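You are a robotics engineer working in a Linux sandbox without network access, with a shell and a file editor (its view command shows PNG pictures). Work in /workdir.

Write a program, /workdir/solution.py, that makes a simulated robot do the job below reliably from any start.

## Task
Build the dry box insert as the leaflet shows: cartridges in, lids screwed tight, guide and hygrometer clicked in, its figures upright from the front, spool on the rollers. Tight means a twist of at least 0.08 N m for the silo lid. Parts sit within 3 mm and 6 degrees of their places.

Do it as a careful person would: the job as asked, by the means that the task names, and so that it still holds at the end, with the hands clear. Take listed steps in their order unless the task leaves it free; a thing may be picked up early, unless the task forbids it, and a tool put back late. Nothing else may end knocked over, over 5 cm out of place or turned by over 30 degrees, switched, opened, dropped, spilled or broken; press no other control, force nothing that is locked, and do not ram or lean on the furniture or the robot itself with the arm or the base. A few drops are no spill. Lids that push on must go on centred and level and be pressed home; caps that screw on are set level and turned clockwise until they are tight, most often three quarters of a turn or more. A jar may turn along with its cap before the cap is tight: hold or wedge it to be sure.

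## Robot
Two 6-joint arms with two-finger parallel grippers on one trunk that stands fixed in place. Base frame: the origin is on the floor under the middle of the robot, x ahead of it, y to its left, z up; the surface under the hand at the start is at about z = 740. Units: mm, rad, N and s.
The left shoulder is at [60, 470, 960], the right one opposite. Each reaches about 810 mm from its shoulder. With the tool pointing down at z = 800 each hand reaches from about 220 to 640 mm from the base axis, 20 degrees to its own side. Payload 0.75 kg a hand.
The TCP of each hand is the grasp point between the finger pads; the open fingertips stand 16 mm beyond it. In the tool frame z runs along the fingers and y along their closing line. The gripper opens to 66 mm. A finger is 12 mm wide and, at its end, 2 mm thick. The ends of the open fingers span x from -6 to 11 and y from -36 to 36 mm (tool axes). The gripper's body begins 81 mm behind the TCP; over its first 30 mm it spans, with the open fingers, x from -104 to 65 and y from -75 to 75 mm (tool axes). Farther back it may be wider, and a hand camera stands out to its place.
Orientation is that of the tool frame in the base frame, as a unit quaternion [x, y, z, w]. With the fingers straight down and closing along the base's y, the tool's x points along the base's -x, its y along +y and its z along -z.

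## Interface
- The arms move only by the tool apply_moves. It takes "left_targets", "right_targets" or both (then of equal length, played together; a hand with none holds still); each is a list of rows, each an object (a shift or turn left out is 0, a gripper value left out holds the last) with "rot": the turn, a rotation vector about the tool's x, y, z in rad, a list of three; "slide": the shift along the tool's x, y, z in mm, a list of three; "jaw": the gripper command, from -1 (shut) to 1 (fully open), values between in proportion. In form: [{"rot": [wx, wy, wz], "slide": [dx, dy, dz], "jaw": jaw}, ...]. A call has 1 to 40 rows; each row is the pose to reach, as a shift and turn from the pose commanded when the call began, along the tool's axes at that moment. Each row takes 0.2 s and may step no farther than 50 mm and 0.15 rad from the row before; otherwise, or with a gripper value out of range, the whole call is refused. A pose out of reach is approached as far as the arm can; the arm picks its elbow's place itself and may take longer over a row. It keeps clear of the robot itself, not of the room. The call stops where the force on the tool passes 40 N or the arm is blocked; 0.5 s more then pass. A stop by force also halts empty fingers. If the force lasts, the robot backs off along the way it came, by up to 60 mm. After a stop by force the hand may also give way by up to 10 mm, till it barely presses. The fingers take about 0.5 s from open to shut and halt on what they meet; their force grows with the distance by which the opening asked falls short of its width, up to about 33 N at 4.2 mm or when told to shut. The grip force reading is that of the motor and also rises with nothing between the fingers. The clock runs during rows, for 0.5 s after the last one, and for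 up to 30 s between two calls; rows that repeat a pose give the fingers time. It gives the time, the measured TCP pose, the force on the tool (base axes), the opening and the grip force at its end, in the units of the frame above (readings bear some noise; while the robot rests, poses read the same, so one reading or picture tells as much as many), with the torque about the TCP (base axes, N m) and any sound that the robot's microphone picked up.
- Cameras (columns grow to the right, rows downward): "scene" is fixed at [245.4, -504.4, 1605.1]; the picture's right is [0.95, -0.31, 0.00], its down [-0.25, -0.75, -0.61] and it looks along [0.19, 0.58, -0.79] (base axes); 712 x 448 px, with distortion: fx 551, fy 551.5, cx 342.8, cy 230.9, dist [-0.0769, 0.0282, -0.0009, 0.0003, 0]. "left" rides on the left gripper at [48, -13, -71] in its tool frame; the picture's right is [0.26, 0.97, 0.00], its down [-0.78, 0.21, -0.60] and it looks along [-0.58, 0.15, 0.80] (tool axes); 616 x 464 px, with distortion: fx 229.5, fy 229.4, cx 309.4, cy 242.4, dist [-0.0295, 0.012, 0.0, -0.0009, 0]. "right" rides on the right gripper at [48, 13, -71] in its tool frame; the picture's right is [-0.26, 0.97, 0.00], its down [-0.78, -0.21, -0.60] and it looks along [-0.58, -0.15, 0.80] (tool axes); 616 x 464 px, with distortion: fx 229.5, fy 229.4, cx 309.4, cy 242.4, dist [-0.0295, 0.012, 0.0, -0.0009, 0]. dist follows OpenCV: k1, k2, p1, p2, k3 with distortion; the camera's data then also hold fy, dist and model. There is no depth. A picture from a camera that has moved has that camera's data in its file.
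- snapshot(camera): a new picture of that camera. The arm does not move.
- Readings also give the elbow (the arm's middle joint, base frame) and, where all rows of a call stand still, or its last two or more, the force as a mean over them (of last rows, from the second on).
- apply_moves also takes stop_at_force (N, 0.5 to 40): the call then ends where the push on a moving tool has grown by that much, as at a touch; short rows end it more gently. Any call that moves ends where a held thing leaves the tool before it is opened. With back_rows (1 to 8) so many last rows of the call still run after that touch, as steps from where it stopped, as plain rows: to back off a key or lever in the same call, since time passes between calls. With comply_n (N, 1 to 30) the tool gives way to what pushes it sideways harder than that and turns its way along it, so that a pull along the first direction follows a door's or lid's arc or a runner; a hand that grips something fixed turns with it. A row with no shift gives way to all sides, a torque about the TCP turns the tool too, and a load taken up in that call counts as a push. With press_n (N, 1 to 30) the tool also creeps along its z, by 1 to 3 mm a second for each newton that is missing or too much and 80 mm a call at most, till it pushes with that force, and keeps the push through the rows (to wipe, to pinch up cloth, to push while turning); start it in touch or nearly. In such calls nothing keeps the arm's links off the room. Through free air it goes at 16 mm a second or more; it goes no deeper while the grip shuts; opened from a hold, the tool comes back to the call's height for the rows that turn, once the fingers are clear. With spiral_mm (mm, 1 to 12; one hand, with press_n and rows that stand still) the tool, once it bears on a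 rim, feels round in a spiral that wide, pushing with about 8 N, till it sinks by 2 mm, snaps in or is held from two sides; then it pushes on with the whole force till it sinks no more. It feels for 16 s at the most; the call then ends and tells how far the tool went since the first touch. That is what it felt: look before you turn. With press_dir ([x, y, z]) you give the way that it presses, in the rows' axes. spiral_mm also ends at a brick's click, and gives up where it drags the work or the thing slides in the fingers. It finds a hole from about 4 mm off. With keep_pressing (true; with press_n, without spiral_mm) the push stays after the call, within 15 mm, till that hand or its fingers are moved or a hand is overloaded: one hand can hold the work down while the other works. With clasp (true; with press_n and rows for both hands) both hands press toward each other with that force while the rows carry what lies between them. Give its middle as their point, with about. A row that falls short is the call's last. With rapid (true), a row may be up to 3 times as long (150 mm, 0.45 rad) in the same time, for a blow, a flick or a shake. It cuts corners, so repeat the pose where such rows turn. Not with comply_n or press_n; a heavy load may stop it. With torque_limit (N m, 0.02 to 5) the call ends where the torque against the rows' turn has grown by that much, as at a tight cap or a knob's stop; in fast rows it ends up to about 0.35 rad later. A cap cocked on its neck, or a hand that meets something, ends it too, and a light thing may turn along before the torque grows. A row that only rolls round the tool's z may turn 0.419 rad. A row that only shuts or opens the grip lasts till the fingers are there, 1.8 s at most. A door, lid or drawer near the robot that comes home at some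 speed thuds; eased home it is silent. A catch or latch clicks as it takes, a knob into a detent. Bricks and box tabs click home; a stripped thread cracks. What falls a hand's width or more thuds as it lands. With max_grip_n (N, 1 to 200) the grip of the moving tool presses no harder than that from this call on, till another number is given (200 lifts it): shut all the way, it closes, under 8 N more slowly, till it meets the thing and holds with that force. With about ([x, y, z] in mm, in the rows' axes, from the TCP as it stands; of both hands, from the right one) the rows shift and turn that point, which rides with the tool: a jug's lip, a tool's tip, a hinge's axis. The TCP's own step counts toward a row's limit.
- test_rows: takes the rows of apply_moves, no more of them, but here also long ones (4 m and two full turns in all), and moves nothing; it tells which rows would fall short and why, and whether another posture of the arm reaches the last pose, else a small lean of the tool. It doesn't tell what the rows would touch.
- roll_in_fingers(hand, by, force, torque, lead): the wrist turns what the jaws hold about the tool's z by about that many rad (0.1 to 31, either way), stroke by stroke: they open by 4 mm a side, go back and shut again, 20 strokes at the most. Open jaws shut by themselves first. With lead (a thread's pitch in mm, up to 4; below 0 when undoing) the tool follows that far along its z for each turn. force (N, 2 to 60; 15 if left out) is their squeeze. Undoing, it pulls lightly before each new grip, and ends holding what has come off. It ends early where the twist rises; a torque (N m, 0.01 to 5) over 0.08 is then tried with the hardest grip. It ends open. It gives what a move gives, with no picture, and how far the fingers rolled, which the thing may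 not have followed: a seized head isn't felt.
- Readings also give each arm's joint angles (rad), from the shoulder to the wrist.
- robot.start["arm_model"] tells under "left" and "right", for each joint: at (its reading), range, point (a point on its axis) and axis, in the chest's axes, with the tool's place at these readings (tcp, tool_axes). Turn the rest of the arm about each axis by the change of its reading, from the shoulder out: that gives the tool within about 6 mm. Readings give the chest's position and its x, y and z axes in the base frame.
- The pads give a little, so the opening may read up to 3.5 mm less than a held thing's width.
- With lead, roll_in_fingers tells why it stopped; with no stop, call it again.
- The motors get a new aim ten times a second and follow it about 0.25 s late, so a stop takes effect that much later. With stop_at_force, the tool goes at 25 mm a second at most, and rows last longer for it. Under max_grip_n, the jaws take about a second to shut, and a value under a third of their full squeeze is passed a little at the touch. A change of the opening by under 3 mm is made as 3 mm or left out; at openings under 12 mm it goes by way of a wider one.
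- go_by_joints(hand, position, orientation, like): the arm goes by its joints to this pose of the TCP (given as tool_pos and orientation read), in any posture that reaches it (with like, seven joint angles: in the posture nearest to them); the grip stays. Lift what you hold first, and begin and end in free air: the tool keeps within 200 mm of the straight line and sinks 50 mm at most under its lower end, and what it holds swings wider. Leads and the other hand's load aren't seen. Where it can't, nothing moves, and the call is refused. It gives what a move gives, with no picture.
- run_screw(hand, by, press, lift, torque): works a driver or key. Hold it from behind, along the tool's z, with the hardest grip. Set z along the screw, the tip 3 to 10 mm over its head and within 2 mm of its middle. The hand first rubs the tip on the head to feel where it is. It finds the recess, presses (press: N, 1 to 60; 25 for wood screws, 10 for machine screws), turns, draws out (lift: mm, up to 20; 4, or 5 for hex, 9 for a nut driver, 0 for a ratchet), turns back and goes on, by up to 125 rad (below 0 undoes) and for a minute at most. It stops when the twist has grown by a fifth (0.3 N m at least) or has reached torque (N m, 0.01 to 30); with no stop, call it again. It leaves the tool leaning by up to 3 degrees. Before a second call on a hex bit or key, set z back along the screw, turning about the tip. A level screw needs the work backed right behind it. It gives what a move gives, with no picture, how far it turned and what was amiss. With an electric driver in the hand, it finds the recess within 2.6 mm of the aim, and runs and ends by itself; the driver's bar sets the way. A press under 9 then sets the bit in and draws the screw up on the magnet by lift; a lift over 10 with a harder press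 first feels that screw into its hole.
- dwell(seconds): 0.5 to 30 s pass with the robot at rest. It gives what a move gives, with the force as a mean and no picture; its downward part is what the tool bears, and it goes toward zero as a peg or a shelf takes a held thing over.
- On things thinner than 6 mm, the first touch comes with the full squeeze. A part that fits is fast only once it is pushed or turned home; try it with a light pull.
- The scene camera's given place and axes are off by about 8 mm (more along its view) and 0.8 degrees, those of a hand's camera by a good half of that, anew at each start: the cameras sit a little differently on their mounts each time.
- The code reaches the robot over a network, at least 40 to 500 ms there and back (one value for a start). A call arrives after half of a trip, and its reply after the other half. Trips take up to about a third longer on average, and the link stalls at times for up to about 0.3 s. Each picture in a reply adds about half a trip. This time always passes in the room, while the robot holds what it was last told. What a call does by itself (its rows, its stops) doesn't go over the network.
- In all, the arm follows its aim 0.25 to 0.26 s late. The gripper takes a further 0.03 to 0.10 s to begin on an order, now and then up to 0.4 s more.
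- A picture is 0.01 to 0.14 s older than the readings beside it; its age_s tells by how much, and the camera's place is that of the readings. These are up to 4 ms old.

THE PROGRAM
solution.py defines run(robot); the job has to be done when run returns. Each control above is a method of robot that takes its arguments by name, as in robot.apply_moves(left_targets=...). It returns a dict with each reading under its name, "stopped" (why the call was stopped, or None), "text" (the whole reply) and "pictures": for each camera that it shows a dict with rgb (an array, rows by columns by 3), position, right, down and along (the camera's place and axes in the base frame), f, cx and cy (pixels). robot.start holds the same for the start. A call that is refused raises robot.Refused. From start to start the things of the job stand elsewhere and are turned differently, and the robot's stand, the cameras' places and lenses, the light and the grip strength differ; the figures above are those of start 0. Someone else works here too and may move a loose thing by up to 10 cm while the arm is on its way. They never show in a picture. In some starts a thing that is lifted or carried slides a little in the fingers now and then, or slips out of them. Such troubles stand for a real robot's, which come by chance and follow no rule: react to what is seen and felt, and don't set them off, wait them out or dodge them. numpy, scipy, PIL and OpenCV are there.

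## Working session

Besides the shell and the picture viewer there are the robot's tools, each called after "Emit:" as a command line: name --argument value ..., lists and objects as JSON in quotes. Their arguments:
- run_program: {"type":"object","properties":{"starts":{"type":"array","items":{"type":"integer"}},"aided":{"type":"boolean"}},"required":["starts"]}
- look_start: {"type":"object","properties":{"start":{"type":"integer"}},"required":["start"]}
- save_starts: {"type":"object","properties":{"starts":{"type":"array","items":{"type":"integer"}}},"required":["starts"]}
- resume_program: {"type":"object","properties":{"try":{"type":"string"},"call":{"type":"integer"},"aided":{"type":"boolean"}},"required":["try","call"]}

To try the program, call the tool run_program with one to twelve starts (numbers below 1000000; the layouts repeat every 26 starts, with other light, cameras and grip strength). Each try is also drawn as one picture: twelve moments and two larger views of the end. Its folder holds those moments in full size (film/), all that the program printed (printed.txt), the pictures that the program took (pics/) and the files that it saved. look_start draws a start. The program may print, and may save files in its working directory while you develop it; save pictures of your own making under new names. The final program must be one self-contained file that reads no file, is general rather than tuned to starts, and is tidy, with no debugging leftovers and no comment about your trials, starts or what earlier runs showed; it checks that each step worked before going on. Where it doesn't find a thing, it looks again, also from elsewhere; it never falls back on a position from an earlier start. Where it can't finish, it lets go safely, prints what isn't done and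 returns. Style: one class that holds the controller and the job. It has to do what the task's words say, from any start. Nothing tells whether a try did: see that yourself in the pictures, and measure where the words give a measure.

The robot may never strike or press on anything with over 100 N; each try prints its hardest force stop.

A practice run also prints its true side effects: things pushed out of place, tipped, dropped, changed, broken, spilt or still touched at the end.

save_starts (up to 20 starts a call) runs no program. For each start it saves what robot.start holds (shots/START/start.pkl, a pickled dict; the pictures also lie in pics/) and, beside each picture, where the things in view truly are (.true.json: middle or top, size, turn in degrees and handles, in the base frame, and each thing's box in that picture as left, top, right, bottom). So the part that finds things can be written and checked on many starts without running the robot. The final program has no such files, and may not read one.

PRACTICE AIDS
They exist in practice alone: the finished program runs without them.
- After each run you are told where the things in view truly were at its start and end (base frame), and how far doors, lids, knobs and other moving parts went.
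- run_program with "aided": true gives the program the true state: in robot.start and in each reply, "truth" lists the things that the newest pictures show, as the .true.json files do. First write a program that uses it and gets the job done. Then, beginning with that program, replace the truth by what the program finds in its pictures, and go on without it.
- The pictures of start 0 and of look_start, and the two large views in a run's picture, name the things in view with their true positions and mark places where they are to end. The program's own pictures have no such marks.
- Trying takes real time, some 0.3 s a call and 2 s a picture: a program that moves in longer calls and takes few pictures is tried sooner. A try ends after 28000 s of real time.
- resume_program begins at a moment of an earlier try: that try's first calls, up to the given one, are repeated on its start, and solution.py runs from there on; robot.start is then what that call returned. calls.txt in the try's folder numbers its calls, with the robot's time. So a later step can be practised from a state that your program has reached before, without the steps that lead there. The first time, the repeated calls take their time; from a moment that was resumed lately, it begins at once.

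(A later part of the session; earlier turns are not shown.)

```bash
cd /workdir; cat src/a_geom.py src/b_shape.py src/c_fit.py src/d_parts.py
```

```text
from types import SimpleNamespace

import cv2
import numpy as np
from scipy.sparse import coo_matrix
from scipy.sparse.csgraph import dijkstra
from scipy.spatial import ConvexHull
from scipy.spatial.transform import Rotation

EX, EY, EZ = np.eye(3)


# ---------------------------------------------------------------- poses

def unit(v):
    v = np.asarray(v, float)
    return v / np.maximum(np.linalg.norm(v, axis=-1, keepdims=True), 1e-12)


def rot(vector):
    return cv2.Rodrigues(np.asarray(vector, float))[0]


def rot_vector(matrix):
    return Rotation.from_matrix(matrix).as_rotvec()


def pose(position=(0, 0, 0), axes=None):
    m = np.eye(4)
    m[:3, 3] = position
    if axes is not None:
        m[:3, :3] = axes
    return m


def flat(x, y, z, yaw=0.0):
    return pose((x, y, z), rot(EZ * yaw))


def inverse(m):
    return pose(-m[:3, :3].T @ m[:3, 3], m[:3, :3].T)


def carry(m, points):
    return np.asarray(points, float) @ m[:3, :3].T + m[:3, 3]


def nudge(step):
    """The pose of a small step: a shift (mm) and a rotation vector."""
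    return pose(step[:3], rot(step[3:]))


def gap(a, b):
    """The step from pose a to pose b, in a's axes."""
    d = inverse(a) @ b
    return np.r_[d[:3, 3], rot_vector(d[:3, :3])]


def apart(a, b):
    """One figure for how far two poses are apart: about a mm for each mm or degree."""
    return np.linalg.norm(gap(a, b) * (1, 1, 1, 60, 60, 60))


def pivot(point, turn):
    """The pose of a turn, given as a rotation vector, about a point."""
    return pose(point, rot(turn)) @ pose(-np.asarray(point))


def wrap(angle):
    return (angle + np.pi) % (2 * np.pi) - np.pi


def heading(v):
    return float(np.arctan2(v[1], v[0]))


def level(yaw):
    return np.array([np.cos(yaw), np.sin(yaw), 0.0])


def between(a, b):
    """The smallest rotation that turns direction a into direction b."""
    axis = np.cross(a, b)
    return rot(unit(axis) * np.arctan2(np.linalg.norm(axis), np.dot(a, b)))


# ---------------------------------------------------------------- shapes
# A shape is a dict. Its "edges" are rows of: a point, the normals of the two faces that meet there,
# and two colour weights. The first weight is high on the part where the edge is an outline, the
# second is high on the first face where both faces show. "tubes" and "blocks" are its solids.

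NONE = np.zeros(3)
LIGHT = np.ones(3) / 3
BLUISH = np.array([-0.7, 0.0, 0.7])
GREY = np.array([-0.6, 0.0, 1.0])
PALE = np.array([0.0, 0.0, 1.0])
ORANGE = np.array([1.0, -1.0, -0.1])
BLUE = np.array([-0.8, -0.2, 1.0])
PURPLE = np.array([0.4, -1.0, 0.6])
GREEN = np.array([-1.0, 1.1, -0.1])


def edge_rows(points, first, second, outline, crease):
    points = np.asarray(points, float)
    return np.hstack([np.broadcast_to(np.asarray(v, float), points.shape)
                      for v in (points, first, second, outline, crease)])


def line(a, b, count, first, second, outline=NONE, crease=NONE):
    along = (np.arange(count)[:, None] + 0.5) / count
    return edge_rows(np.add(a, along * np.subtract(b, a)), first, second, outline, crease)


def arc(centre, radius, count, up=1, out=1, outline=NONE, crease=NONE, span=(0, 360)):
    angle = np.radians(span[0] + (span[1] - span[0]) * (np.arange(count) + 0.5) / count)
    radial = np.c_[np.cos(angle), np.sin(angle), np.zeros(count)]
    return edge_rows(np.add(centre, radius * radial), EZ * up, radial * out, outline, crease)


def oblong(x0, x1, y0, y1, z, counts, out=1, outline=NONE, crease=NONE):
    sides = (((x0, y0), (x1, y0), -EY), ((x1, y0), (x1, y1), EX),
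             ((x1, y1), (x0, y1), EY), ((x0, y1), (x0, y0), -EX))
    return np.vstack([line((*a, z), (*b, z), counts[k % 2], EZ, normal * out, outline, crease)
                      for k, (a, b, normal) in enumerate(sides)])


def turned(rows, place):
    axes = place[:3, :3].T
    return np.hstack([carry(place, rows[:, :3]), rows[:, 3:6] @ axes, rows[:, 6:9] @ axes, rows[:, 9:]])


def block(xs, ys, zs):
    return np.array([(x, y, z) for x in xs for y in ys for z in zs], float)


def shape(edges, tubes=(), blocks=(), sides=()):
    """tubes: (x, y, bore radius, radius, bottom, top), along z; blocks: corners of convex solids;
    sides: (x, y, radius, bottom, top, count, weight) of cylinders whose outline is to be used."""
    hulls = [np.unique(ConvexHull(b).equations.round(6), axis=0) for b in blocks]
    most = max([len(h) for h in hulls], default=1)
    planes = np.array([np.resize(h, (most, 4)) for h in hulls]).reshape(-1, most, 4)
    return {"edges": np.vstack(edges), "tubes": np.array(tubes, float).reshape(-1, 6),
            "blocks": list(blocks), "planes": planes, "sides": sides}


def edges_from(form, eye):
    """The shape's edge rows, with the outlines of its cylinders as seen from the eye."""
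    rows = [form["edges"]]
    for x, y, radius, z0, z1, count, weight in form["sides"]:
        to_eye = eye[:2] - (x, y)
        spread = np.arccos(min(radius / max(np.linalg.norm(to_eye), 1e-6), 1.0))
        for side in (-1, 1):
            out = level(heading(to_eye) + side * spread)
            foot = np.array([x, y, 0.0]) + radius * out
            facing = side * np.cross(out, EZ)
            rows.append(line(foot + z0 * EZ, foot + z1 * EZ, count, facing, out, weight, weight))
    return np.vstack(rows)


def distance_to(form, points):
    """How far each point is, at least, from the shape's solids."""
    gaps = [np.full(len(points), np.inf)]
    if len(form["planes"]):
        gaps.append((np.einsum("nk,bpk->nbp", points, form["planes"][..., :3]) + form["planes"][..., 3]).max(2).min(1))
    for x, y, _, radius, z0, z1 in form["tubes"]:
        gaps.append(np.max([np.hypot(*(points[:, :2] - (x, y)).T) - radius, z0 - points[:, 2], points[:, 2] - z1], 0))
    return np.min(gaps, 0)


def hidden(form, eye, points, swell=-0.3):
    """Which points lie behind the shape's solids (grown by swell), seen from the eye."""
    way = points - eye
    out = np.zeros(len(points), bool)
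    with np.errstate(divide="ignore", invalid="ignore"):
        if len(form["planes"]):
            normals = form["planes"][..., :3]
            start = normals @ eye + form["planes"][..., 3] - swell
            rate = np.einsum("nk,bpk->nbp", way, normals)
            at = -start / np.where(np.abs(rate) < 1e-9, 1e-9, rate)
            enter = np.where(rate < -1e-9, at, 0).max(2)
            leave = np.where(rate < -1e-9, 1, at).min(2)
            out |= (np.maximum(enter, 0) < np.minimum(leave, 1)).any(1)
        for x, y, bore, radius, z0, z1 in form["tubes"]:
            ends = (np.array([[z0 - swell], [z1 + swell]]) - eye[2]) / way[:, 2]
            off = eye[:2] - (x, y)
            a, b = (way[:, :2] ** 2).sum(1), way[:, :2] @ off
            root = np.sqrt(b * b - a * (off @ off - (radius + swell) ** 2))
            enter = np.maximum(np.maximum(ends.min(0), 0), (-b - root) / a)
            leave = np.minimum(np.minimum(ends.max(0), 1), (-b + root) / a)
            widest = np.maximum(*[a * t * t + 2 * b * t + off @ off for t in (enter, leave)])
            out |= (enter < leave) & (widest > max(bore - swell, 0) ** 2 * (bore > 0))
    return out


# ---------------------------------------------------------------- pictures

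def project(view, points):
    """Pixels of points given in the camera's axes."""
    z = np.maximum(points[..., 2], 1e-3)
    x, y = points[..., 0] / z, points[..., 1] / z
    k1, k2, p1, p2, k3 = view["dist"]
    r = np.minimum(x * x + y * y, 3.5)
    gain = 1 + r * (k1 + r * (k2 + r * k3))
    return np.stack([view["f"] * (x * gain + 2 * p1 * x * y + p2 * (r + 2 * x * x)) + view["cx"],
                     view["fy"] * (y * gain + p1 * (r + 2 * y * y) + 2 * p2 * x * y) + view["cy"]], -1)


def sight(view, pixels):
    """Directions, in the camera's axes, in which pixels look."""
    matrix = np.array([[view["f"], 0, view["cx"]], [0, view["fy"], view["cy"]], [0, 0, 1.0]])
    plain = cv2.undistortPoints(np.asarray(pixels, float).reshape(-1, 1, 2), matrix, view["dist"])
    return np.c_[plain.reshape(-1, 2), np.ones(len(plain))]


def sample(image, pixels):
    grid = pixels.astype(np.float32).reshape(len(pixels), -1, 2)
    values = cv2.remap(image, grid[..., 0], grid[..., 1], cv2.INTER_LINEAR, borderMode=cv2.BORDER_REPLICATE)
    return values.reshape(pixels.shape[:-1] + image.shape[2:])


def make_view(picture):
    axes = np.array([picture["right"], picture["down"], picture["along"]], float).T
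    left, _, right = np.linalg.svd(axes)
    view = {key: float(picture[key]) for key in ("f", "fy", "cx", "cy")}
    view.update(dist=np.array(picture["dist"], float), given=pose(picture["position"], left @ right), cover=[],
                image=cv2.GaussianBlur(np.asarray(picture["rgb"], np.float32), (0, 0), 0.6))
    return view


def shown_edges(view, form, place, cover=(), border=3):
    """The edges of a shape at a place (camera's axes) that show: their row numbers, points,
    directions along them and toward their high side, and colour weights."""
    eye = inverse(place)[:3, 3]
    rows = edges_from(form, eye)
    points, first, second = rows[:, :3], rows[:, 3:6], rows[:, 6:9]
    look = unit(eye - points)
    face1, face2 = (first * look).sum(1), (second * look).sum(1)
    weights = np.where(((face1 > 0) & (face2 > 0))[:, None], rows[:, 12:], rows[:, 9:12])
    high = np.where((face1 > 0)[:, None], -second, -first)
    seen = carry(place, points)
    pixels = project(view, seen)
    size = view["image"].shape[1::-1]
    keep = (np.maximum(face1, face2) > 0.06) & weights.any(1) & (seen[:, 2] > 10)
    keep &= (pixels > border).all(1) & (pixels < np.subtract(size, border + 1)).all(1)
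    index = np.flatnonzero(keep)
    index = index[~hidden(form, eye, points[index])]
    for other, other_place, swell in [*view["cover"], *cover]:
        back = inverse(other_place)
        index = index[~hidden(other, back[:3, 3], carry(back, seen[index]), swell)]
    return index, points[index], np.cross(first, second)[index], high[index], weights[index]


def edge_normals(view, place, points, along, high):
    pixels = project(view, carry(place, points))
    tangent = unit(project(view, carry(place, points + 0.1 * along)) - pixels)
    normal = np.c_[-tangent[:, 1], tangent[:, 0]]
    side = ((project(view, carry(place, points + 0.1 * high)) - pixels) * normal).sum(1)
    return pixels, normal * np.where(side < 0, -1, 1)[:, None]


def seek_edges(view, pixels, normal, weights, reach):
    """For each edge point, the offset along its normal of the likeliest step in colour, and its height."""
    offsets = np.arange(-reach - 1.5, reach + 1.6, 0.5)
    tangent = np.c_[-normal[:, 1], normal[:, 0]]
    grid = (pixels[:, None, None] + offsets[:, None, None] * normal[:, None, None]
            + np.array([-1.0, 0.0, 1.0])[:, None] * tangent[:, None, None])
    profile = np.einsum("nosc,nc->no", sample(view["image"], grid), weights) / 3
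    slope = (profile[:, 4:] + profile[:, 3:-1] - profile[:, 1:-3] - profile[:, :-4]) / 3
    offsets = offsets[2:-2]
    middle = slope[:, 1:-1]
    peaks = np.where((middle >= slope[:, :-2]) & (middle > slope[:, 2:]), np.maximum(middle, 0), 0)
    best = (np.sqrt(peaks) * np.exp(-0.5 * (offsets[1:-1] / reach) ** 2)).argmax(1)
    row = np.arange(len(best))
    before, top, after = slope[row, best], slope[row, best + 1], slope[row, best + 2]
    shift = np.clip(0.5 * (before - after) / np.minimum(before - 2 * top + after, -1e-6), -1, 1)
    return offsets[best + 1] + 0.5 * shift, peaks[row, best]


def pixel_rates(view, place, points, normal):
    """How far each edge point moves along its normal for a small step of the shape, in its own axes."""
    seen = carry(place, points)
    slant = np.c_[normal, -(normal * seen[:, :2]).sum(1) / seen[:, 2]] * (view["f"] / seen[:, 2:])
    slant = slant @ place[:3, :3]
    return np.c_[slant, np.cross(points, slant)]


def fit_shape(view, form, start, doubt, cover=(), reaches=(8, 6, 4, 3, 2, 2), prior=None):
    """Draws a shape onto the picture's edges. doubt holds the deviations (mm, rad; in the shape's axes)
    of the prior place, or their covariance. Gives a dict: place, the share and count of the shown
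    edge points that were met, and the information that they hold on a step of the shape."""
    doubt = np.asarray(doubt, float)
    stiffness = np.linalg.inv(doubt) if doubt.ndim == 2 else np.diag(1 / doubt ** 2)
    prior = start if prior is None else prior
    place = start
    for reach in reaches:
        _, points, along, high, weights = shown_edges(view, form, place, cover)
        if len(points) < 8:
            return {"place": start, "share": 0.0, "count": 0, "shown": len(points), "info": np.zeros((6, 6))}
        pixels, normal = edge_normals(view, place, points, along, high)
        offset, height = seek_edges(view, pixels, normal, weights, reach)
        found = pixels + offset[:, None] * normal
        trust = np.clip((height - 1.0) / 5.0, 0, 1)
        for scale in (0.5 * reach, 0.3 * reach, 0.2 * reach):
            miss = ((found - project(view, carry(place, points))) * normal).sum(1)
            weight = trust / (1 + (miss / max(scale, 0.6)) ** 2) ** 2
            rates = pixel_rates(view, place, points, normal)
            info = rates.T @ (rates * weight[:, None])
            place = place @ nudge(np.linalg.solve(info + stiffness,
                                                  rates.T @ (weight * miss) + stiffness @ gap(place, prior)))
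    met = (np.abs(miss) < 1.0) & (height > 2.0)
    return {"place": place, "share": float(met.mean()), "count": int(met.sum()), "shown": len(met), "info": info}


def slide_shape(view, form, place, reach, cover=()):
    """Coarse search: turns the place about the camera to where, within reach pixels, the edges agree best."""
    _, points, along, high, weights = shown_edges(view, form, place, cover)
    if len(points) < 8:
        return place, 0.0
    pick = slice(None, None, max(1, len(points) // 200))
    pixels, normal = edge_normals(view, place, points[pick], along[pick], high[pick])
    if "soft" not in view:
        view["soft"] = cv2.GaussianBlur(view["image"], (0, 0), 1.2)
    steps = np.arange(-reach, reach + 1, 2.0)
    shifts = np.stack(np.meshgrid(steps, steps), -1).reshape(-1, 2)
    at = pixels[:, None] + shifts
    rise = sample(view["soft"], at + 1.5 * normal[:, None]) - sample(view["soft"], at - 1.5 * normal[:, None])
    score = np.tanh(np.einsum("nsc,nc->ns", rise, weights[pick]) / 15).mean(0)
    best = (score - 0.03 * (shifts ** 2).sum(1) / reach ** 2).argmax()
    a, b = unit(sight(view, [pixels.mean(0), pixels.mean(0) + shifts[best]]))
    return pose(axes=between(a, b)) @ place, float(score[best])



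def share_shown(view, form, place, cover=()):
    """How much of a shape's edges is neither covered nor beyond the picture's border."""
    whole = len(shown_edges(dict(view, cover=[]), form, place, border=-1e6)[0])
    return len(shown_edges(view, form, place, cover)[0]) / max(whole, 1)

# ---------------------------------------------------------------- the parts, in mm
# The chassis has its origin on the table between the silos, the guide's socket toward -x and its
# front toward -y. Round parts have their axis along z.

SILO_X, SILO_TOP, PLATE_TOP = 99.0, 44.0, 4.0
LEAD = 3.0 / (2 * np.pi)
RING_Y, RING_TOP, DISPLAY = -68.0, 12.0, 20.0
SOCKET_X, SOCKET_TOP = -146.0, 17.0
POCKET_X, POCKET_TOP = 40.0, 27.1
# The corners of a finger in the tool's axes, with y counted from its gripping face, and the point that grips.
FINGER = np.array([(-0.94, -0.58, 16), (8.44, -0.48, 16), (8.44, 1.63, 16), (-21, 4.89, -40), (15.95, 16.37, -20),
                   (19, 3, -20), (-27, 7, -60), (-20, 45, -60), (30, 7, -50), (27, 45, -45), (21, 22, -22)])
PAD, LID_PAD = np.array([[3.0, 0.0, 8.0], [0.9, 0.0, 8.0]])


def chassis_shape():
    edges, tubes = [], []
    blocks = [block((-157, 120), (-42, 42), (0, PLATE_TOP)), block((-28, 28), (-94, 0), (0, PLATE_TOP))]
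    straights = [((-149, 41.9), (112, 41.9), EY, 70), ((-149, -41.9), (-58, -41.9), -EY, 26),
                 ((58, -41.9), (112, -41.9), -EY, 16), ((-160, -31), (-160, 31), -EX, 20),
                 ((123, -31), (123, 31), EX, 20), ((-28, -48), (-28, -87), -EX, 12),
                 ((28, -48), (28, -87), EX, 12), ((-19, -96), (19, -96), -EY, 12)]
    corners = [(112.2, 31.1, 10.8, 0), (-149.2, 31.1, 10.8, 90), (-149.2, -31.1, 10.8, 180),
               (112.2, -31.1, 10.8, 270), (-19.3, -87.3, 8.7, 180), (19.3, -87.3, 8.7, 270)]
    for z, up, outline, crease in ((4.3, 1, BLUISH, LIGHT), (0, -1, -LIGHT, NONE)):
        edges += [line((*a, z), (*b, z), n, EZ * up, out, outline, crease) for a, b, out, n in straights]
        edges += [arc((x, y, z), r, 5, up, 1, outline, crease, (a, a + 90)) for x, y, r, a in corners]
    for side in (-1, 1):
        rim = (side * SILO_X, 0, 43.8)
        edges += [arc(rim, 15.35, 48, 1, -1, LIGHT, LIGHT), arc(rim, 18.5, 48, 1, 1, PALE, LIGHT)]
        tubes.append((side * SILO_X, 0, 15.35, 19.5, 0, 43.8))
        for end in (-1, 1):
            walls = [((-16, 16), (38.9, 41), (12, 1)), ((-16, -13.7), (29.2, 38.9), (1, 3)),
                     ((13.7, 16), (29.2, 38.9), (1, 3))]
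            for xs, ys, counts in walls:
                xs, ys = np.add(xs, side * POCKET_X), sorted(np.multiply(ys, end))
                edges.append(oblong(*xs, *ys, POCKET_TOP, counts, 1, LIGHT, LIGHT))
                blocks.append(block(xs, ys, (0, POCKET_TOP)))
        blocks += [block((SOCKET_X + side * 6.3, SOCKET_X + side * 9.4), (-13.4, 13.4), (0, 15.4)),
                   block((SOCKET_X - 9.4, SOCKET_X + 9.4), (side * 10.3, side * 13.4), (0, 15.4))]
    edges += [arc((0, RING_Y, RING_TOP), 22.24, 60, 1, -1, LIGHT, LIGHT),
              arc((0, RING_Y, RING_TOP), 24.44, 60, 1, 1, LIGHT, LIGHT),
              oblong(SOCKET_X - 9.4, SOCKET_X + 9.4, -13.4, 13.4, SOCKET_TOP, (7, 10), 1, LIGHT, LIGHT),
              oblong(SOCKET_X - 6.3, SOCKET_X + 6.3, -10.3, 10.3, 15.4, (6, 9), -1, LIGHT, LIGHT)]
    tubes.append((0, RING_Y, 22.2, 24.4, 0, RING_TOP))
    return shape(edges, tubes, blocks)


def cartridge_shape():
    return shape([arc((0, 0, 54), 14.8, 48, 1, 1, GREY), arc((0, 0, 50), 14.6, 48, -1, 1, -ORANGE),
                  arc((0, 0, 4.5), 14.3, 48, -1, 1, ORANGE)],
                 [(0, 0, 0, 13.8, 0, 50), (0, 0, 0, 14.7, 50, 54)], sides=[(0, 0, 14.55, 6, 44, 14, ORANGE)])


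def lid_shape():
    return shape([arc((0, 0, 27.2), 22.55, 72, 1, 1, BLUE, LIGHT / 2), arc((0, 0, 1), 22.8, 72, -1, 1, BLUE)],
                 [(0, 0, 0, 22.4, 1, 27.2)], sides=[(0, 0, 23.1, 2, 25, 12, BLUE)])


def hygrometer_shape():
    return shape([arc((0, 0, 19.6), 19.5, 60, 1, 1, -LIGHT), arc((0, 0, 0.7), 20.1, 60, -1, 1, -LIGHT),
                  oblong(-15.1, 15.1, -9.15, 9.15, DISPLAY, (20, 12), 1, LIGHT, LIGHT)],
                 [(0, 0, 0, 19.8, 0, 19)], sides=[(0, 0, 20.15, 1, 19, 10, -LIGHT)])


def roller_shape():
    edges, tubes, sides = [], [(0, 0, 0, 11, -35.8, 35.8)], [(0, 0, 11.15, -24.5, 24.5, 24, PALE)]
    for end in (-1, 1):
        edges += [arc((0, 0, end * 27.9), 15.1, 48, end, 1, PALE), arc((0, 0, end * 25.5), 15.1, 48, -end, 1, PALE),
                  arc((0, 0, end * 36), 8.1, 24, end, 1, -LIGHT, -LIGHT), arc((0, 0, end * 36), 10.8, 36, end, 1, LIGHT)]
        flange = sorted((end * 25.5, end * 27.9))
        tubes.append((0, 0, 0, 15.1, *flange))
        sides.append((0, 0, 15.1, *flange, 2, PALE))
    return shape(edges, tubes, sides=sides)


def spool_shape():
    edges, tubes = [], [(0, 0, 26, 59.3, -22.15, 22.15)]
    for end in (-1, 1):
        edges += [arc((0, 0, end * 22.15), 70.1, 120, end, 1, -LIGHT), arc((0, 0, end * 19.2), 70.1, 120, -end, 1, -LIGHT),
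                  arc((0, 0, end * 22.3), 47.6, 72, end, 1, LIGHT, LIGHT),
                  arc((0, 0, end * 22.3), 33.75, 60, end, -1, LIGHT, LIGHT),
                  arc((0, 0, end * 18.7), 60.3, 90, end, 1, PURPLE, PURPLE)]
        tubes.append((0, 0, 26, 70.1, *sorted((end * 19.2, end * 22.15))))
    return shape(edges, tubes, sides=[(0, 0, 60.3, -19.2, 19.2, 12, PURPLE)])


def guide_shape(foot=22.0):
    """The guide, as it shows from this height up."""
    edges, corners = [], [block((-5.94, 5.94), (-9.75, 9.75), (0,))]
    for side in (-1, 1):
        face = pose((side * 5.94, 0, 72.25), [[0, 0, side], [side, 0, 0], [0, 1, 0]])
        edges += [turned(arc((0, 0, 0), 9.75, 16, 1, 1, GREEN, NONE, (0, 180)), face),
                  turned(arc((0, -0.5, 0.6), 5, 18, 1, 1, ORANGE / 2, ORANGE / 2), face)]
        edges += [line((side * 5.94, y * 9.75, foot), (side * 5.94, y * 9.75, 72.25), int(36 - foot / 2),
                       side * EX, y * EY, GREEN) for y in (-1, 1)]
        if not foot:
            edges.append(line((side * 5.94, -9.75, 0), (side * 5.94, 9.75, 0), 20, side * EX, -EZ, GREEN))
    for angle in np.radians(np.arange(0, 181, 20)):
        before, out, after = (rot(EX * (angle + step)) @ EY for step in (-0.175, 0, 0.175))
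        ends = [72.25 * EZ + 9.75 * out + x * EX for x in (-5.94, 5.94)]
        edges.append(line(*ends, 6, before, after, GREEN))
        corners.append(ends)
    return shape(edges, blocks=[np.vstack(corners)])


def fingers_shape(opening):
    """Both fingers, in the tool's axes."""
    edges, blocks = [], []
    for side in (-1, 1):
        p = (FINGER + (0, opening / 2, 0)) * (1, side, 1)
        for a, b, count, faces in ((p[0], p[3], 40, (-side * EY, -EX)), (p[0], p[1], 8, (-side * EY, EZ)),
                                   (p[2], 0.2 * p[2] + 0.8 * p[4], 32, (EX, side * EY + EZ))):
            along = unit(b - a)
            edges.append(line(a, b, count, *[unit(n - along * (along @ n)) for n in faces], -LIGHT, -LIGHT))
        blocks.append(p)
    return shape(edges), shape([np.zeros((0, 15))], blocks=blocks)


def hand_points(opening):
    """Points on the outside of the gripper, in the tool's axes."""
    slices = [(16, -1, 8.5, 2), (4, -5, 12, 7), (-8, -9, 15, 12), (-20, -13, 20, 20), (-33, -18, 24, 33),
              (-45, -22, 28, 43), (-62, -27, 30, 43)]
    finger = np.vstack([block((x0, (x0 + x1) / 2, x1), (0, y / 2, y), (z,)) for z, x0, x1, y in slices])
    finger = finger + (0, opening / 2, 0)
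    return np.vstack([finger, finger * (1, -1, 1), block((-30, 0, 30), np.linspace(-75, 75, 7), (-81, -111)),
                      block(np.linspace(-104, 65, 8), (-35, 0, 35), (-81, -115, -150)),
                      block((-35, 0, 35), (-35, 0, 35), (-190, -230))])


SHAPES = {"chassis": chassis_shape, "roller": roller_shape, "cartridge": cartridge_shape, "lid": lid_shape,
          "hygrometer": hygrometer_shape, "guide": guide_shape, "held guide": lambda: guide_shape(0.0),
          "spool": spool_shape}
```

```bash
cd /workdir; cat src/e_arm.py src/f_plan.py src/g_kinds.py src/h_paint.py
```

```text
# ---------------------------------------------------------------- the arms

TABLE = 740.0
HANDS = ("left", "right")
JOINTS = [0, 1, 3, 4, 5, 6]
DOWN = np.diag([-1.0, 1.0, -1.0])
# Weight and friction make a joint rest off its aim: reading minus aim after moving up (first row) or down.
# The shoulder's figures hold with the wrist 500 mm out, and grow in proportion.
LAG = np.array([[-2.6, 6.0, 1.5, -3.0, -3.8, -3.0], [4.0, 35.0, 13.0, 3.0, 2.5, 4.0]]) / 1000
STIFFNESS = np.array([270.0, 270, 250, 120, 145, 100])
REACH = 592.0
JOINT_MARGINS = np.array([0.1, 0.015, 0.1, 1.0, 0.12, 0.2])
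# What the readings don't tell of an arm: offsets of its joints, a shift of its base, a step at its tool.
ARM_DOUBT = np.array([0.02, 0.012, 0.012, 0.06, 0.02, 0.04, 1.5, 1.5, 3, 0.8, 0.8, 0.8, 0.004, 0.004, 0.004])


def pointing(yaw, pitch=0.0, lean=0.0):
    """Tool axes with the fingers down and the camera looking toward yaw; then the fingers are
    tipped that way by pitch, and to the left of it by lean."""
    return rot(EZ * yaw) @ rot(-EY * pitch) @ rot(EX * lean) @ DOWN


def make_arm(model, chest):
    left, _, right = np.linalg.svd(np.array(model["tool_axes"], float).T)
    return SimpleNamespace(at=np.array(model["at"])[JOINTS], limits=np.array(model["range"])[JOINTS].T,
                           points=carry(chest, np.array(model["point"])[JOINTS]),
                           axes=unit(np.array(model["axis"])[JOINTS]) @ chest[:3, :3].T,
                           tool=chest @ pose(model["tcp"], left @ right))


def forward(arm, joints):
    """The tool's pose at these joint angles, and how it moves (shift, turn) with each of them."""
    turn, shift, points, axes = np.eye(3), np.zeros(3), [], []
    for point, axis, angle in zip(arm.points, arm.axes, joints - arm.at):
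        points.append(turn @ point + shift)
        axes.append(turn @ axis)
        turn = turn @ rot(axis * angle)
        shift = points[-1] - turn @ point
    tool = pose(shift, turn) @ arm.tool
    return tool, np.hstack([np.cross(axes, tool[:3, 3] - points), axes]).T


def angle_about(axis, a, b):
    return np.arctan2(np.linalg.det([axis, a, b]), a @ b - (a @ axis) * (b @ axis))


def wrist_reach(arm, tool):
    """From the shoulder to the wrist, with the tool at this pose."""
    return tool[..., :3, 3] - np.linalg.norm(arm.tool[:3, 3] - arm.points[4]) * tool[..., :3, 2] - arm.points[1]


def backward(arm, tool):
    """Joint angles that bring the tool to a pose, or as near as the arm's length allows,
    with the elbow up and the wrist bent down, or up if the fingers are near level."""
    upper, fore = arm.points[2] - arm.points[1], arm.points[4] - arm.points[2]
    a, b = np.linalg.norm(upper), np.linalg.norm(fore)
    reach = wrist_reach(arm, tool)
    bend = np.arccos(np.clip((reach @ reach - a * a - b * b) / (2 * a * b), -1, 0.98))
    turns = [angle_about(arm.axes[0], upper + fore, reach), 0, bend - angle_about(arm.axes[2], upper, fore)]
    swung = rot(arm.axes[0] * turns[0])
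    turns[1] = angle_about(arm.axes[1], upper + rot(arm.axes[2] * turns[2]) @ fore, swung.T @ reach)
    rest = (swung @ rot(arm.axes[1] * turns[1]) @ rot(arm.axes[2] * turns[2])).T @ tool[:3, :3] @ arm.tool[:3, :3].T
    twist_axis, pitch_axis, roll_axis = arm.axes[3:]
    pitch = np.arccos(np.clip(unit(fore) @ rest @ arm.tool[:3, 2], -1, 1))
    tip = (pitch if tool[2, 2] < -0.3 else -pitch) - angle_about(pitch_axis, fore, arm.tool[:3, 2])
    tipped = rot(pitch_axis * tip)
    twist = angle_about(twist_axis, tipped @ roll_axis, rest @ roll_axis)
    roll = angle_about(roll_axis, pitch_axis, (rot(twist_axis * twist) @ tipped).T @ rest @ pitch_axis)
    return wrap(arm.at + (*turns, twist, tip, roll))


def lag_scale(arm, tool):
    out = np.linalg.norm((wrist_reach(arm, tool) + 50 * tool[:3, 2])[:2])
    return np.array([1, out / 500, 1, 1, 1, 1])


def true_tool(arm, joints, errors):
    return pose(errors[6:9]) @ forward(arm, joints + errors[:6])[0] @ nudge(errors[9:])


def joints_for(arm, tool, errors):
    plain = pose(-errors[6:9]) @ tool @ inverse(nudge(errors[9:]))
    return backward(arm, plain @ inverse(forward(arm, backward(arm, plain))[0]) @ plain) - errors[:6]


# ---------------------------------------------------------------- where the chassis can stand

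def plate_gaps(u, v):
    """How far points, given in the chassis' axes, lie outside its plate."""
    gaps = []
    for middle_u, middle_v, half_u, half_v in ((-18.5, 0, 141.5, 42), (0, -48, 28, 48)):
        du, dv = np.abs(u - middle_u) - half_u, np.abs(v - middle_v) - half_v
        gaps.append(np.hypot(np.maximum(du, 0), np.maximum(dv, 0)) + np.minimum(np.maximum(du, dv), 0))
    return np.minimum(*gaps)


def chassis_gaps(stands, discs):
    """For rows of x, y and yaw: how far the chassis' plate keeps from discs (x, y, radius) and
    from the ends of the room that it has on the table."""
    x, y, yaw = stands.T
    cos, sin = np.cos(yaw), np.sin(yaw)
    corners = np.array([x + u * cos - v * sin
                        for u, v in ((-158, -40), (-158, 40), (121, -40), (121, 40), (-26, -94), (26, -94))])
    gaps = [corners.min(0) - 195, 720 - corners.max(0)]
    for cx, cy, radius in discs:
        gaps.append(plate_gaps((cx - x) * cos + (cy - y) * sin, (cy - y) * cos - (cx - x) * sin) - radius)
    return np.min(gaps, 0)


def stand_poses(stands):
    places = np.tile(np.eye(4), (len(stands), 1, 1))
    places[:, :3, :3] = Rotation.from_rotvec(stands[:, 2:] * EZ).as_matrix()
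    places[:, :3, 3] = np.c_[stands[:, :2], np.full(len(stands), TABLE)]
    return places


def spare_reach(arm, tools):
    """How much of the arm's length is left at these tool poses; low down, the shoulder's range makes it less.
    The wrist has to keep off the robot's stand, and the fingers must not point back at the shoulder."""
    reach = wrist_reach(arm, tools)
    wrist = reach + arm.points[1]
    outward = (unit(reach[..., :2]) * tools[..., :2, 2]).sum(-1)
    return np.min([np.minimum(REACH, 630 + 0.7 * reach[..., 2]) - np.linalg.norm(reach, axis=-1), 200 * (outward + 0.12),
                   np.maximum(wrist[..., 0] - 290, wrist[..., 2] - 910)], 0)


def cheapest_way(start, toll, price):
    """The way of the chassis over a grid of x, y and yaw to the stand with the least price plus
    cost of getting there. toll and price are functions of rows of stands."""
    steps = np.array([15.0, 15.0, np.radians(10)])
    lows, highs = np.minimum((230, -300), start[:2]), np.maximum((640, 260), start[:2])
    before, after = (np.ceil(np.abs(end - start[:2]) / steps[:2]).astype(int) for end in (lows, highs))
    size = (*(before + after + 1), 36)
    cells = np.indices(size).reshape(3, -1).T
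    stands = start + (cells - (*before, 0)) * steps
    tolls, links = toll(stands), []
    for move in np.indices((3, 3, 3)).reshape(3, -1).T[14:] - 1:
        other = cells + move
        inside = np.flatnonzero(((other >= 0) & (other < size))[:, :2].all(1))
        other = np.ravel_multi_index(other[inside].T, size, mode="wrap")
        links.append((np.linalg.norm(move * (15, 15, 20)) * (tolls[inside] + tolls[other]) / 2, inside, other))
    lengths, inside, other = (np.concatenate(part) for part in zip(*links))
    costs, came_from = dijkstra(coo_matrix((lengths, (inside, other)), (len(cells),) * 2), directed=False,
                                indices=np.ravel_multi_index((*before, 0), size), return_predecessors=True)
    way = [int(np.argmin(costs + 200 * (costs > 0) + price(stands)))]
    while came_from[way[-1]] >= 0:
        way.append(came_from[way[-1]])
    way = stands[way[::-1]]
    way[:, 2] = np.unwrap(way[:, 2])
    way[1:-1] = (way[:-2] + 2 * way[1:-1] + way[2:]) / 4
    return way


# ---------------------------------------------------------------- what goes where
# For each kind of part, in the leaflet's order: the hand that fits it, its seats in the chassis, the heights
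# above a seat at which it first meets the chassis and at which it rests until it is made fast, its width in
# the grip, how far the fingers open for it, its radius on the table, its weight (N), how it stands on the
# table, how much higher in its holder, how many turns of it are worth trying in a picture, and how far its
# height and tilt may differ.

AXLE = np.array([[0.0, 1, 0], [0, 0, 1], [1, 0, 0]])
KINDS = {
    "roller": SimpleNamespace(hand="left", seats=[pose((x, 0, 22), AXLE) for x in (POCKET_X, -POCKET_X)],
                              mouth=16, unfast=0, width=22.3, wide=40, radius=38, weight=0.3,
                              stance=pose((0, 0, 15), AXLE), perch=4.5, turns=12, play=(2.0, 0.05)),
    "cartridge": SimpleNamespace(hand="right", seats=[pose((x, 0, 5)) for x in (-SILO_X, SILO_X)],
                                 mouth=40, unfast=0, width=28.7, wide=52, radius=15, weight=0.3,
                                 stance=pose(), perch=0, turns=1, play=(1.5, 0.006)),
    "lid": SimpleNamespace(hand="right", seats=[pose((x, 0, 36)) for x in (-SILO_X, SILO_X)],
                           mouth=22, unfast=4.5, width=46.5, wide=66, radius=24, weight=0.2,
                           stance=pose(), perch=0, turns=1, play=(1.5, 0.006)),
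    "hygrometer": SimpleNamespace(hand="right", seats=[pose((0, RING_Y, 5))],
                                  mouth=8, unfast=1, width=40, wide=62, radius=21, weight=0.2,
                                  stance=pose(), perch=0, turns=6, play=(1.5, 0.006)),
    "guide": SimpleNamespace(hand="left", seats=[pose((SOCKET_X, 0, 5))],
                             mouth=12, unfast=3, width=19.5, wide=40, radius=12, weight=0.2,
                             stance=pose(), perch=4, turns=9, play=(1.5, 0.01)),
    "spool": SimpleNamespace(hand="left", seats=[pose((0, 0, 92), AXLE)],
                             mouth=8, unfast=0, width=42, wide=62, radius=72, weight=2.8,
                             stance=pose((0, 0, 70), AXLE), perch=5, turns=12, play=(2.0, 0.01)),
}
TIGHT, STROKE, HUB = 0.08, 5.2, 46.0
ALL_ROUND = np.radians(np.arange(0, 360, 15))
GRIP_HEIGHTS = {"cartridge": 50.0, "lid": 18.0, "hygrometer": 18.0, "guide": 58.0}


def standing(kind, place):
    """The pose of a part that stands on the table or in its holder, with the x, y and yaw of this place."""
    yaw = heading(place[:3, 2]) - np.pi / 2 if kind in ("roller", "spool") else heading(place[:3, 0])
    return flat(*place[:2, 3], TABLE + KINDS[kind].perch, yaw) @ KINDS[kind].stance


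def doubt_at(place, shift, height, tilt, turn):
    """The covariance of a step of a part, in its own axes, from deviations in the base's axes."""
    axes = np.kron(np.eye(2), place[:3, :3])
    return axes.T @ np.diag([shift, shift, height, tilt, tilt, turn]) ** 2 @ axes


def align(kind, place, goal):
    """Of the poses in which a part is as good as at its goal, the one that is turned the least from place."""
    axis = goal[:3, 2]
    if kind == "hygrometer":
        return goal
    if kind == "guide":
        return goal if place[:3, 0] @ goal[:3, 0] > 0 else goal @ flat(0, 0, 0, np.pi)
    if kind in ("roller", "spool") and place[:3, 2] @ axis < 0:
        axis = -axis
    return pose(goal[:3, 3], between(place[:3, 2], axis) @ place[:3, :3])


def grasps_from_above(point, yaws, pitches=(0, 10, 20, 30, 40), leans=(0,), pad=PAD):
    return [(pose(point, pointing(yaw, pitch, lean)) @ pose(-pad), 12 * pitch + 3 * (pitch > 0) + 10 * abs(lean))
            for yaw in yaws for pitch in np.radians(pitches) for lean in np.radians(leans)]


def grasps(kind, place):
    """Tool poses that grip a part at this place, each with a cost."""
    centre, both_ways = place[:3, 3], np.array([0, np.pi])
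    if kind == "spool":
        return [(pose(centre + HUB * EZ - 4 * level(yaw), pointing(yaw + skew, np.pi / 2) @ rot(EZ * roll))
                 @ pose((-PAD[0], 0, 0)), 60 * abs(skew)) for yaw in heading(place[:3, 2]) + both_ways
                for skew in np.radians([0, -8, 8, -16, 16]) for roll in (-np.pi / 2, np.pi / 2)]
    if kind == "roller":
        return grasps_from_above(centre, heading(place[:3, 2]) + both_ways, (0, 15), (0, -10, 10, -20, 20))
    point = carry(place, EZ * GRIP_HEIGHTS[kind])
    if kind == "guide":
        return grasps_from_above(point, heading(place[:3, 0]) + both_ways, (0, -10, 10, 20, 30))
    return grasps_from_above(point, ALL_ROUND, (0, 10, 20, 30, 40, 45, 50), pad=LID_PAD if kind == "lid" else PAD)


def squared(kind, held):
    """How a part lies in the tool's axes once the fingers have shut on it and set it straight between them."""
    (x, y, z), axis = held[:3, 3], held[:3, 2]
    return pose((x, np.sign(y) * HUB * (kind == "spool"), z), between(axis, unit(axis * (1, 0, 1))) @ held[:3, :3])


def landings(kind, held, goal):
    """Tool poses that bring a part, held like this, to its goal."""
    places = [tool @ held for tool, _ in grasps(kind, goal)]
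    aligned = [align(kind, place, goal) for place in places]
    misfits = [apart(a, b) for a, b in zip(places, aligned)]
    return [place @ inverse(held) for place, misfit in zip(aligned, misfits) if misfit < min(misfits) + 4]


# ---------------------------------------------------------------- colours
# Each kind's range of brightness, of red over green and of blue over green, as logarithms relative
# to the table's own; and the height and the size of the patch that shows it.

PAINTS = {
    "chassis": ((-1.2, -0.25, 0.11), (0.1, 0.1, 0.36), 6, None),
    "roller": ((-0.35, -0.25, 0.09), (1.0, 0.1, 0.36), 22, 9),
    "cartridge": ((-1.6, 0.2, -3.0), (0.2, 1.5, -0.3), 25, 9),
    "lid": ((-1.5, -1.5, 0.5), (0.2, -0.2, 2.0), 18, 12),
    "hygrometer": ((-9.0, -0.3, -0.3), (-1.0, 0.3, 0.3), 12, 13),
    "guide": ((-2.3, -3.0, -0.7), (0.0, -0.4, 0.05), 48, 9),
    "spool": ((-9.0, -0.2, -0.3), (-0.6, 1.0, 2.0), 75, 40),
}
LOOKOUTS = ((400, 250), (570, 250), (480, 70), (480, 430), (300, 100), (660, 80))
CELL = 4.0
CELLS = np.moveaxis(np.mgrid[200:790:CELL, -620:620:CELL], 0, -1)


def from_above(view, camera, height):
    """The logarithm of the picture on the cells of a level plane, and which cells show."""
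    points = carry(inverse(camera), np.dstack([CELLS, np.full(CELLS.shape[:2], TABLE + height)]))
    pixels = project(view, points)
    shows = (pixels > 0).all(-1) & (pixels < view["image"].shape[1::-1]).all(-1) & (points[..., 2] > 10)
    for form, place, _ in view["cover"]:
        back = inverse(place)
        shows[shows] = ~hidden(form, back[:3, 3], carry(back, points[shows]), 3.0)
    return np.log(sample(view["image"], pixels) + 8), shows


def paint_map(view, camera, kind):
    """On the cells: 1 where the kind's colour shows, -1 where another does, 0 where nothing shows."""
    low, high, height, _ = PAINTS[kind]
    colour, shows = from_above(view, camera, height)
    if shows.any():
        colour = colour - np.median(colour[shows], 0)
    tint = np.dstack([colour.mean(-1), colour[..., 0] - colour[..., 1], colour[..., 2] - colour[..., 1]])
    return (shows * np.where(((tint > low) & (tint < high)).all(-1), 1, -1)).astype(np.float32)


def patches(view, camera, kind):
    """The middles of the largest patches of a kind's colour."""
    paint, size = np.maximum(paint_map(view, camera, kind), 0), PAINTS[kind][3] / CELL
    dense = cv2.GaussianBlur(paint, (0, 0), size) - cv2.GaussianBlur(paint, (0, 0), 3 * size)
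    peaks = (dense > 0.15) & (dense >= cv2.dilate(dense, np.ones((9, 9))))
    labels, middles = cv2.connectedComponents((dense > 0.1).astype(np.uint8))[1], []
    for peak in np.argwhere(peaks)[np.argsort(-dense[peaks])[:10]]:
        cells, middle = CELLS[labels == labels[tuple(peak)]], CELLS[tuple(peak)]
        for _ in range(3):
            middle = cells[np.linalg.norm(cells - middle, axis=1) < 1.3 * max(KINDS[kind].radius, 20)].mean(0)
        if np.linalg.norm(camera[:3, 3] - (*middle, TABLE)) < 490 and all(np.hypot(*(middle - one)) > 8 for one in middles):
            middles.append(middle)
    return middles


def chassis_guesses(view, camera):
    """The places at which the chassis' plate covers the most of its colour, the likeliest first."""
    paint = paint_map(view, camera, "chassis")
    around = np.mgrid[-200:201:CELL, -200:201:CELL].reshape(2, -1).T
    found = []
    for yaw in np.radians(np.arange(0, 360, 6)):
        edge = plate_gaps(*(around @ rot(EZ * yaw)[:2, :2]).T)
        stencil = ((edge < 0) - 0.7 * (edge > 10) * (edge < 30)).astype(np.float32).reshape(101, 101)
        score = cv2.filter2D(paint, -1, stencil, borderType=cv2.BORDER_CONSTANT)
        found.append((score.max(), *CELLS.reshape(-1, 2)[score.argmax()], yaw))
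    found = np.array(found)
    peaks = found[(found[:, 0] >= np.roll(found[:, 0], 1)) & (found[:, 0] > np.roll(found[:, 0], -1))]
    return [flat(x, y, TABLE, yaw) for _, x, y, yaw in peaks[np.argsort(-peaks[:, 0])[:3]]]


def figures_up(view, place):
    """The hygrometer's place, turned so that the large figures of its display lie toward its y."""
    band = np.array([(x, y, DISPLAY) for x in (-11, -9.5, -8, -6.5, 6.5, 8, 9.5, 11) for y in (3, 4, 5, 6)])
    upper, lower = (sample(view["image"], project(view, carry(place, band * (1, side, 1)))).mean() for side in (1, -1))
    return place if upper < lower else place @ flat(0, 0, 0, np.pi)
```

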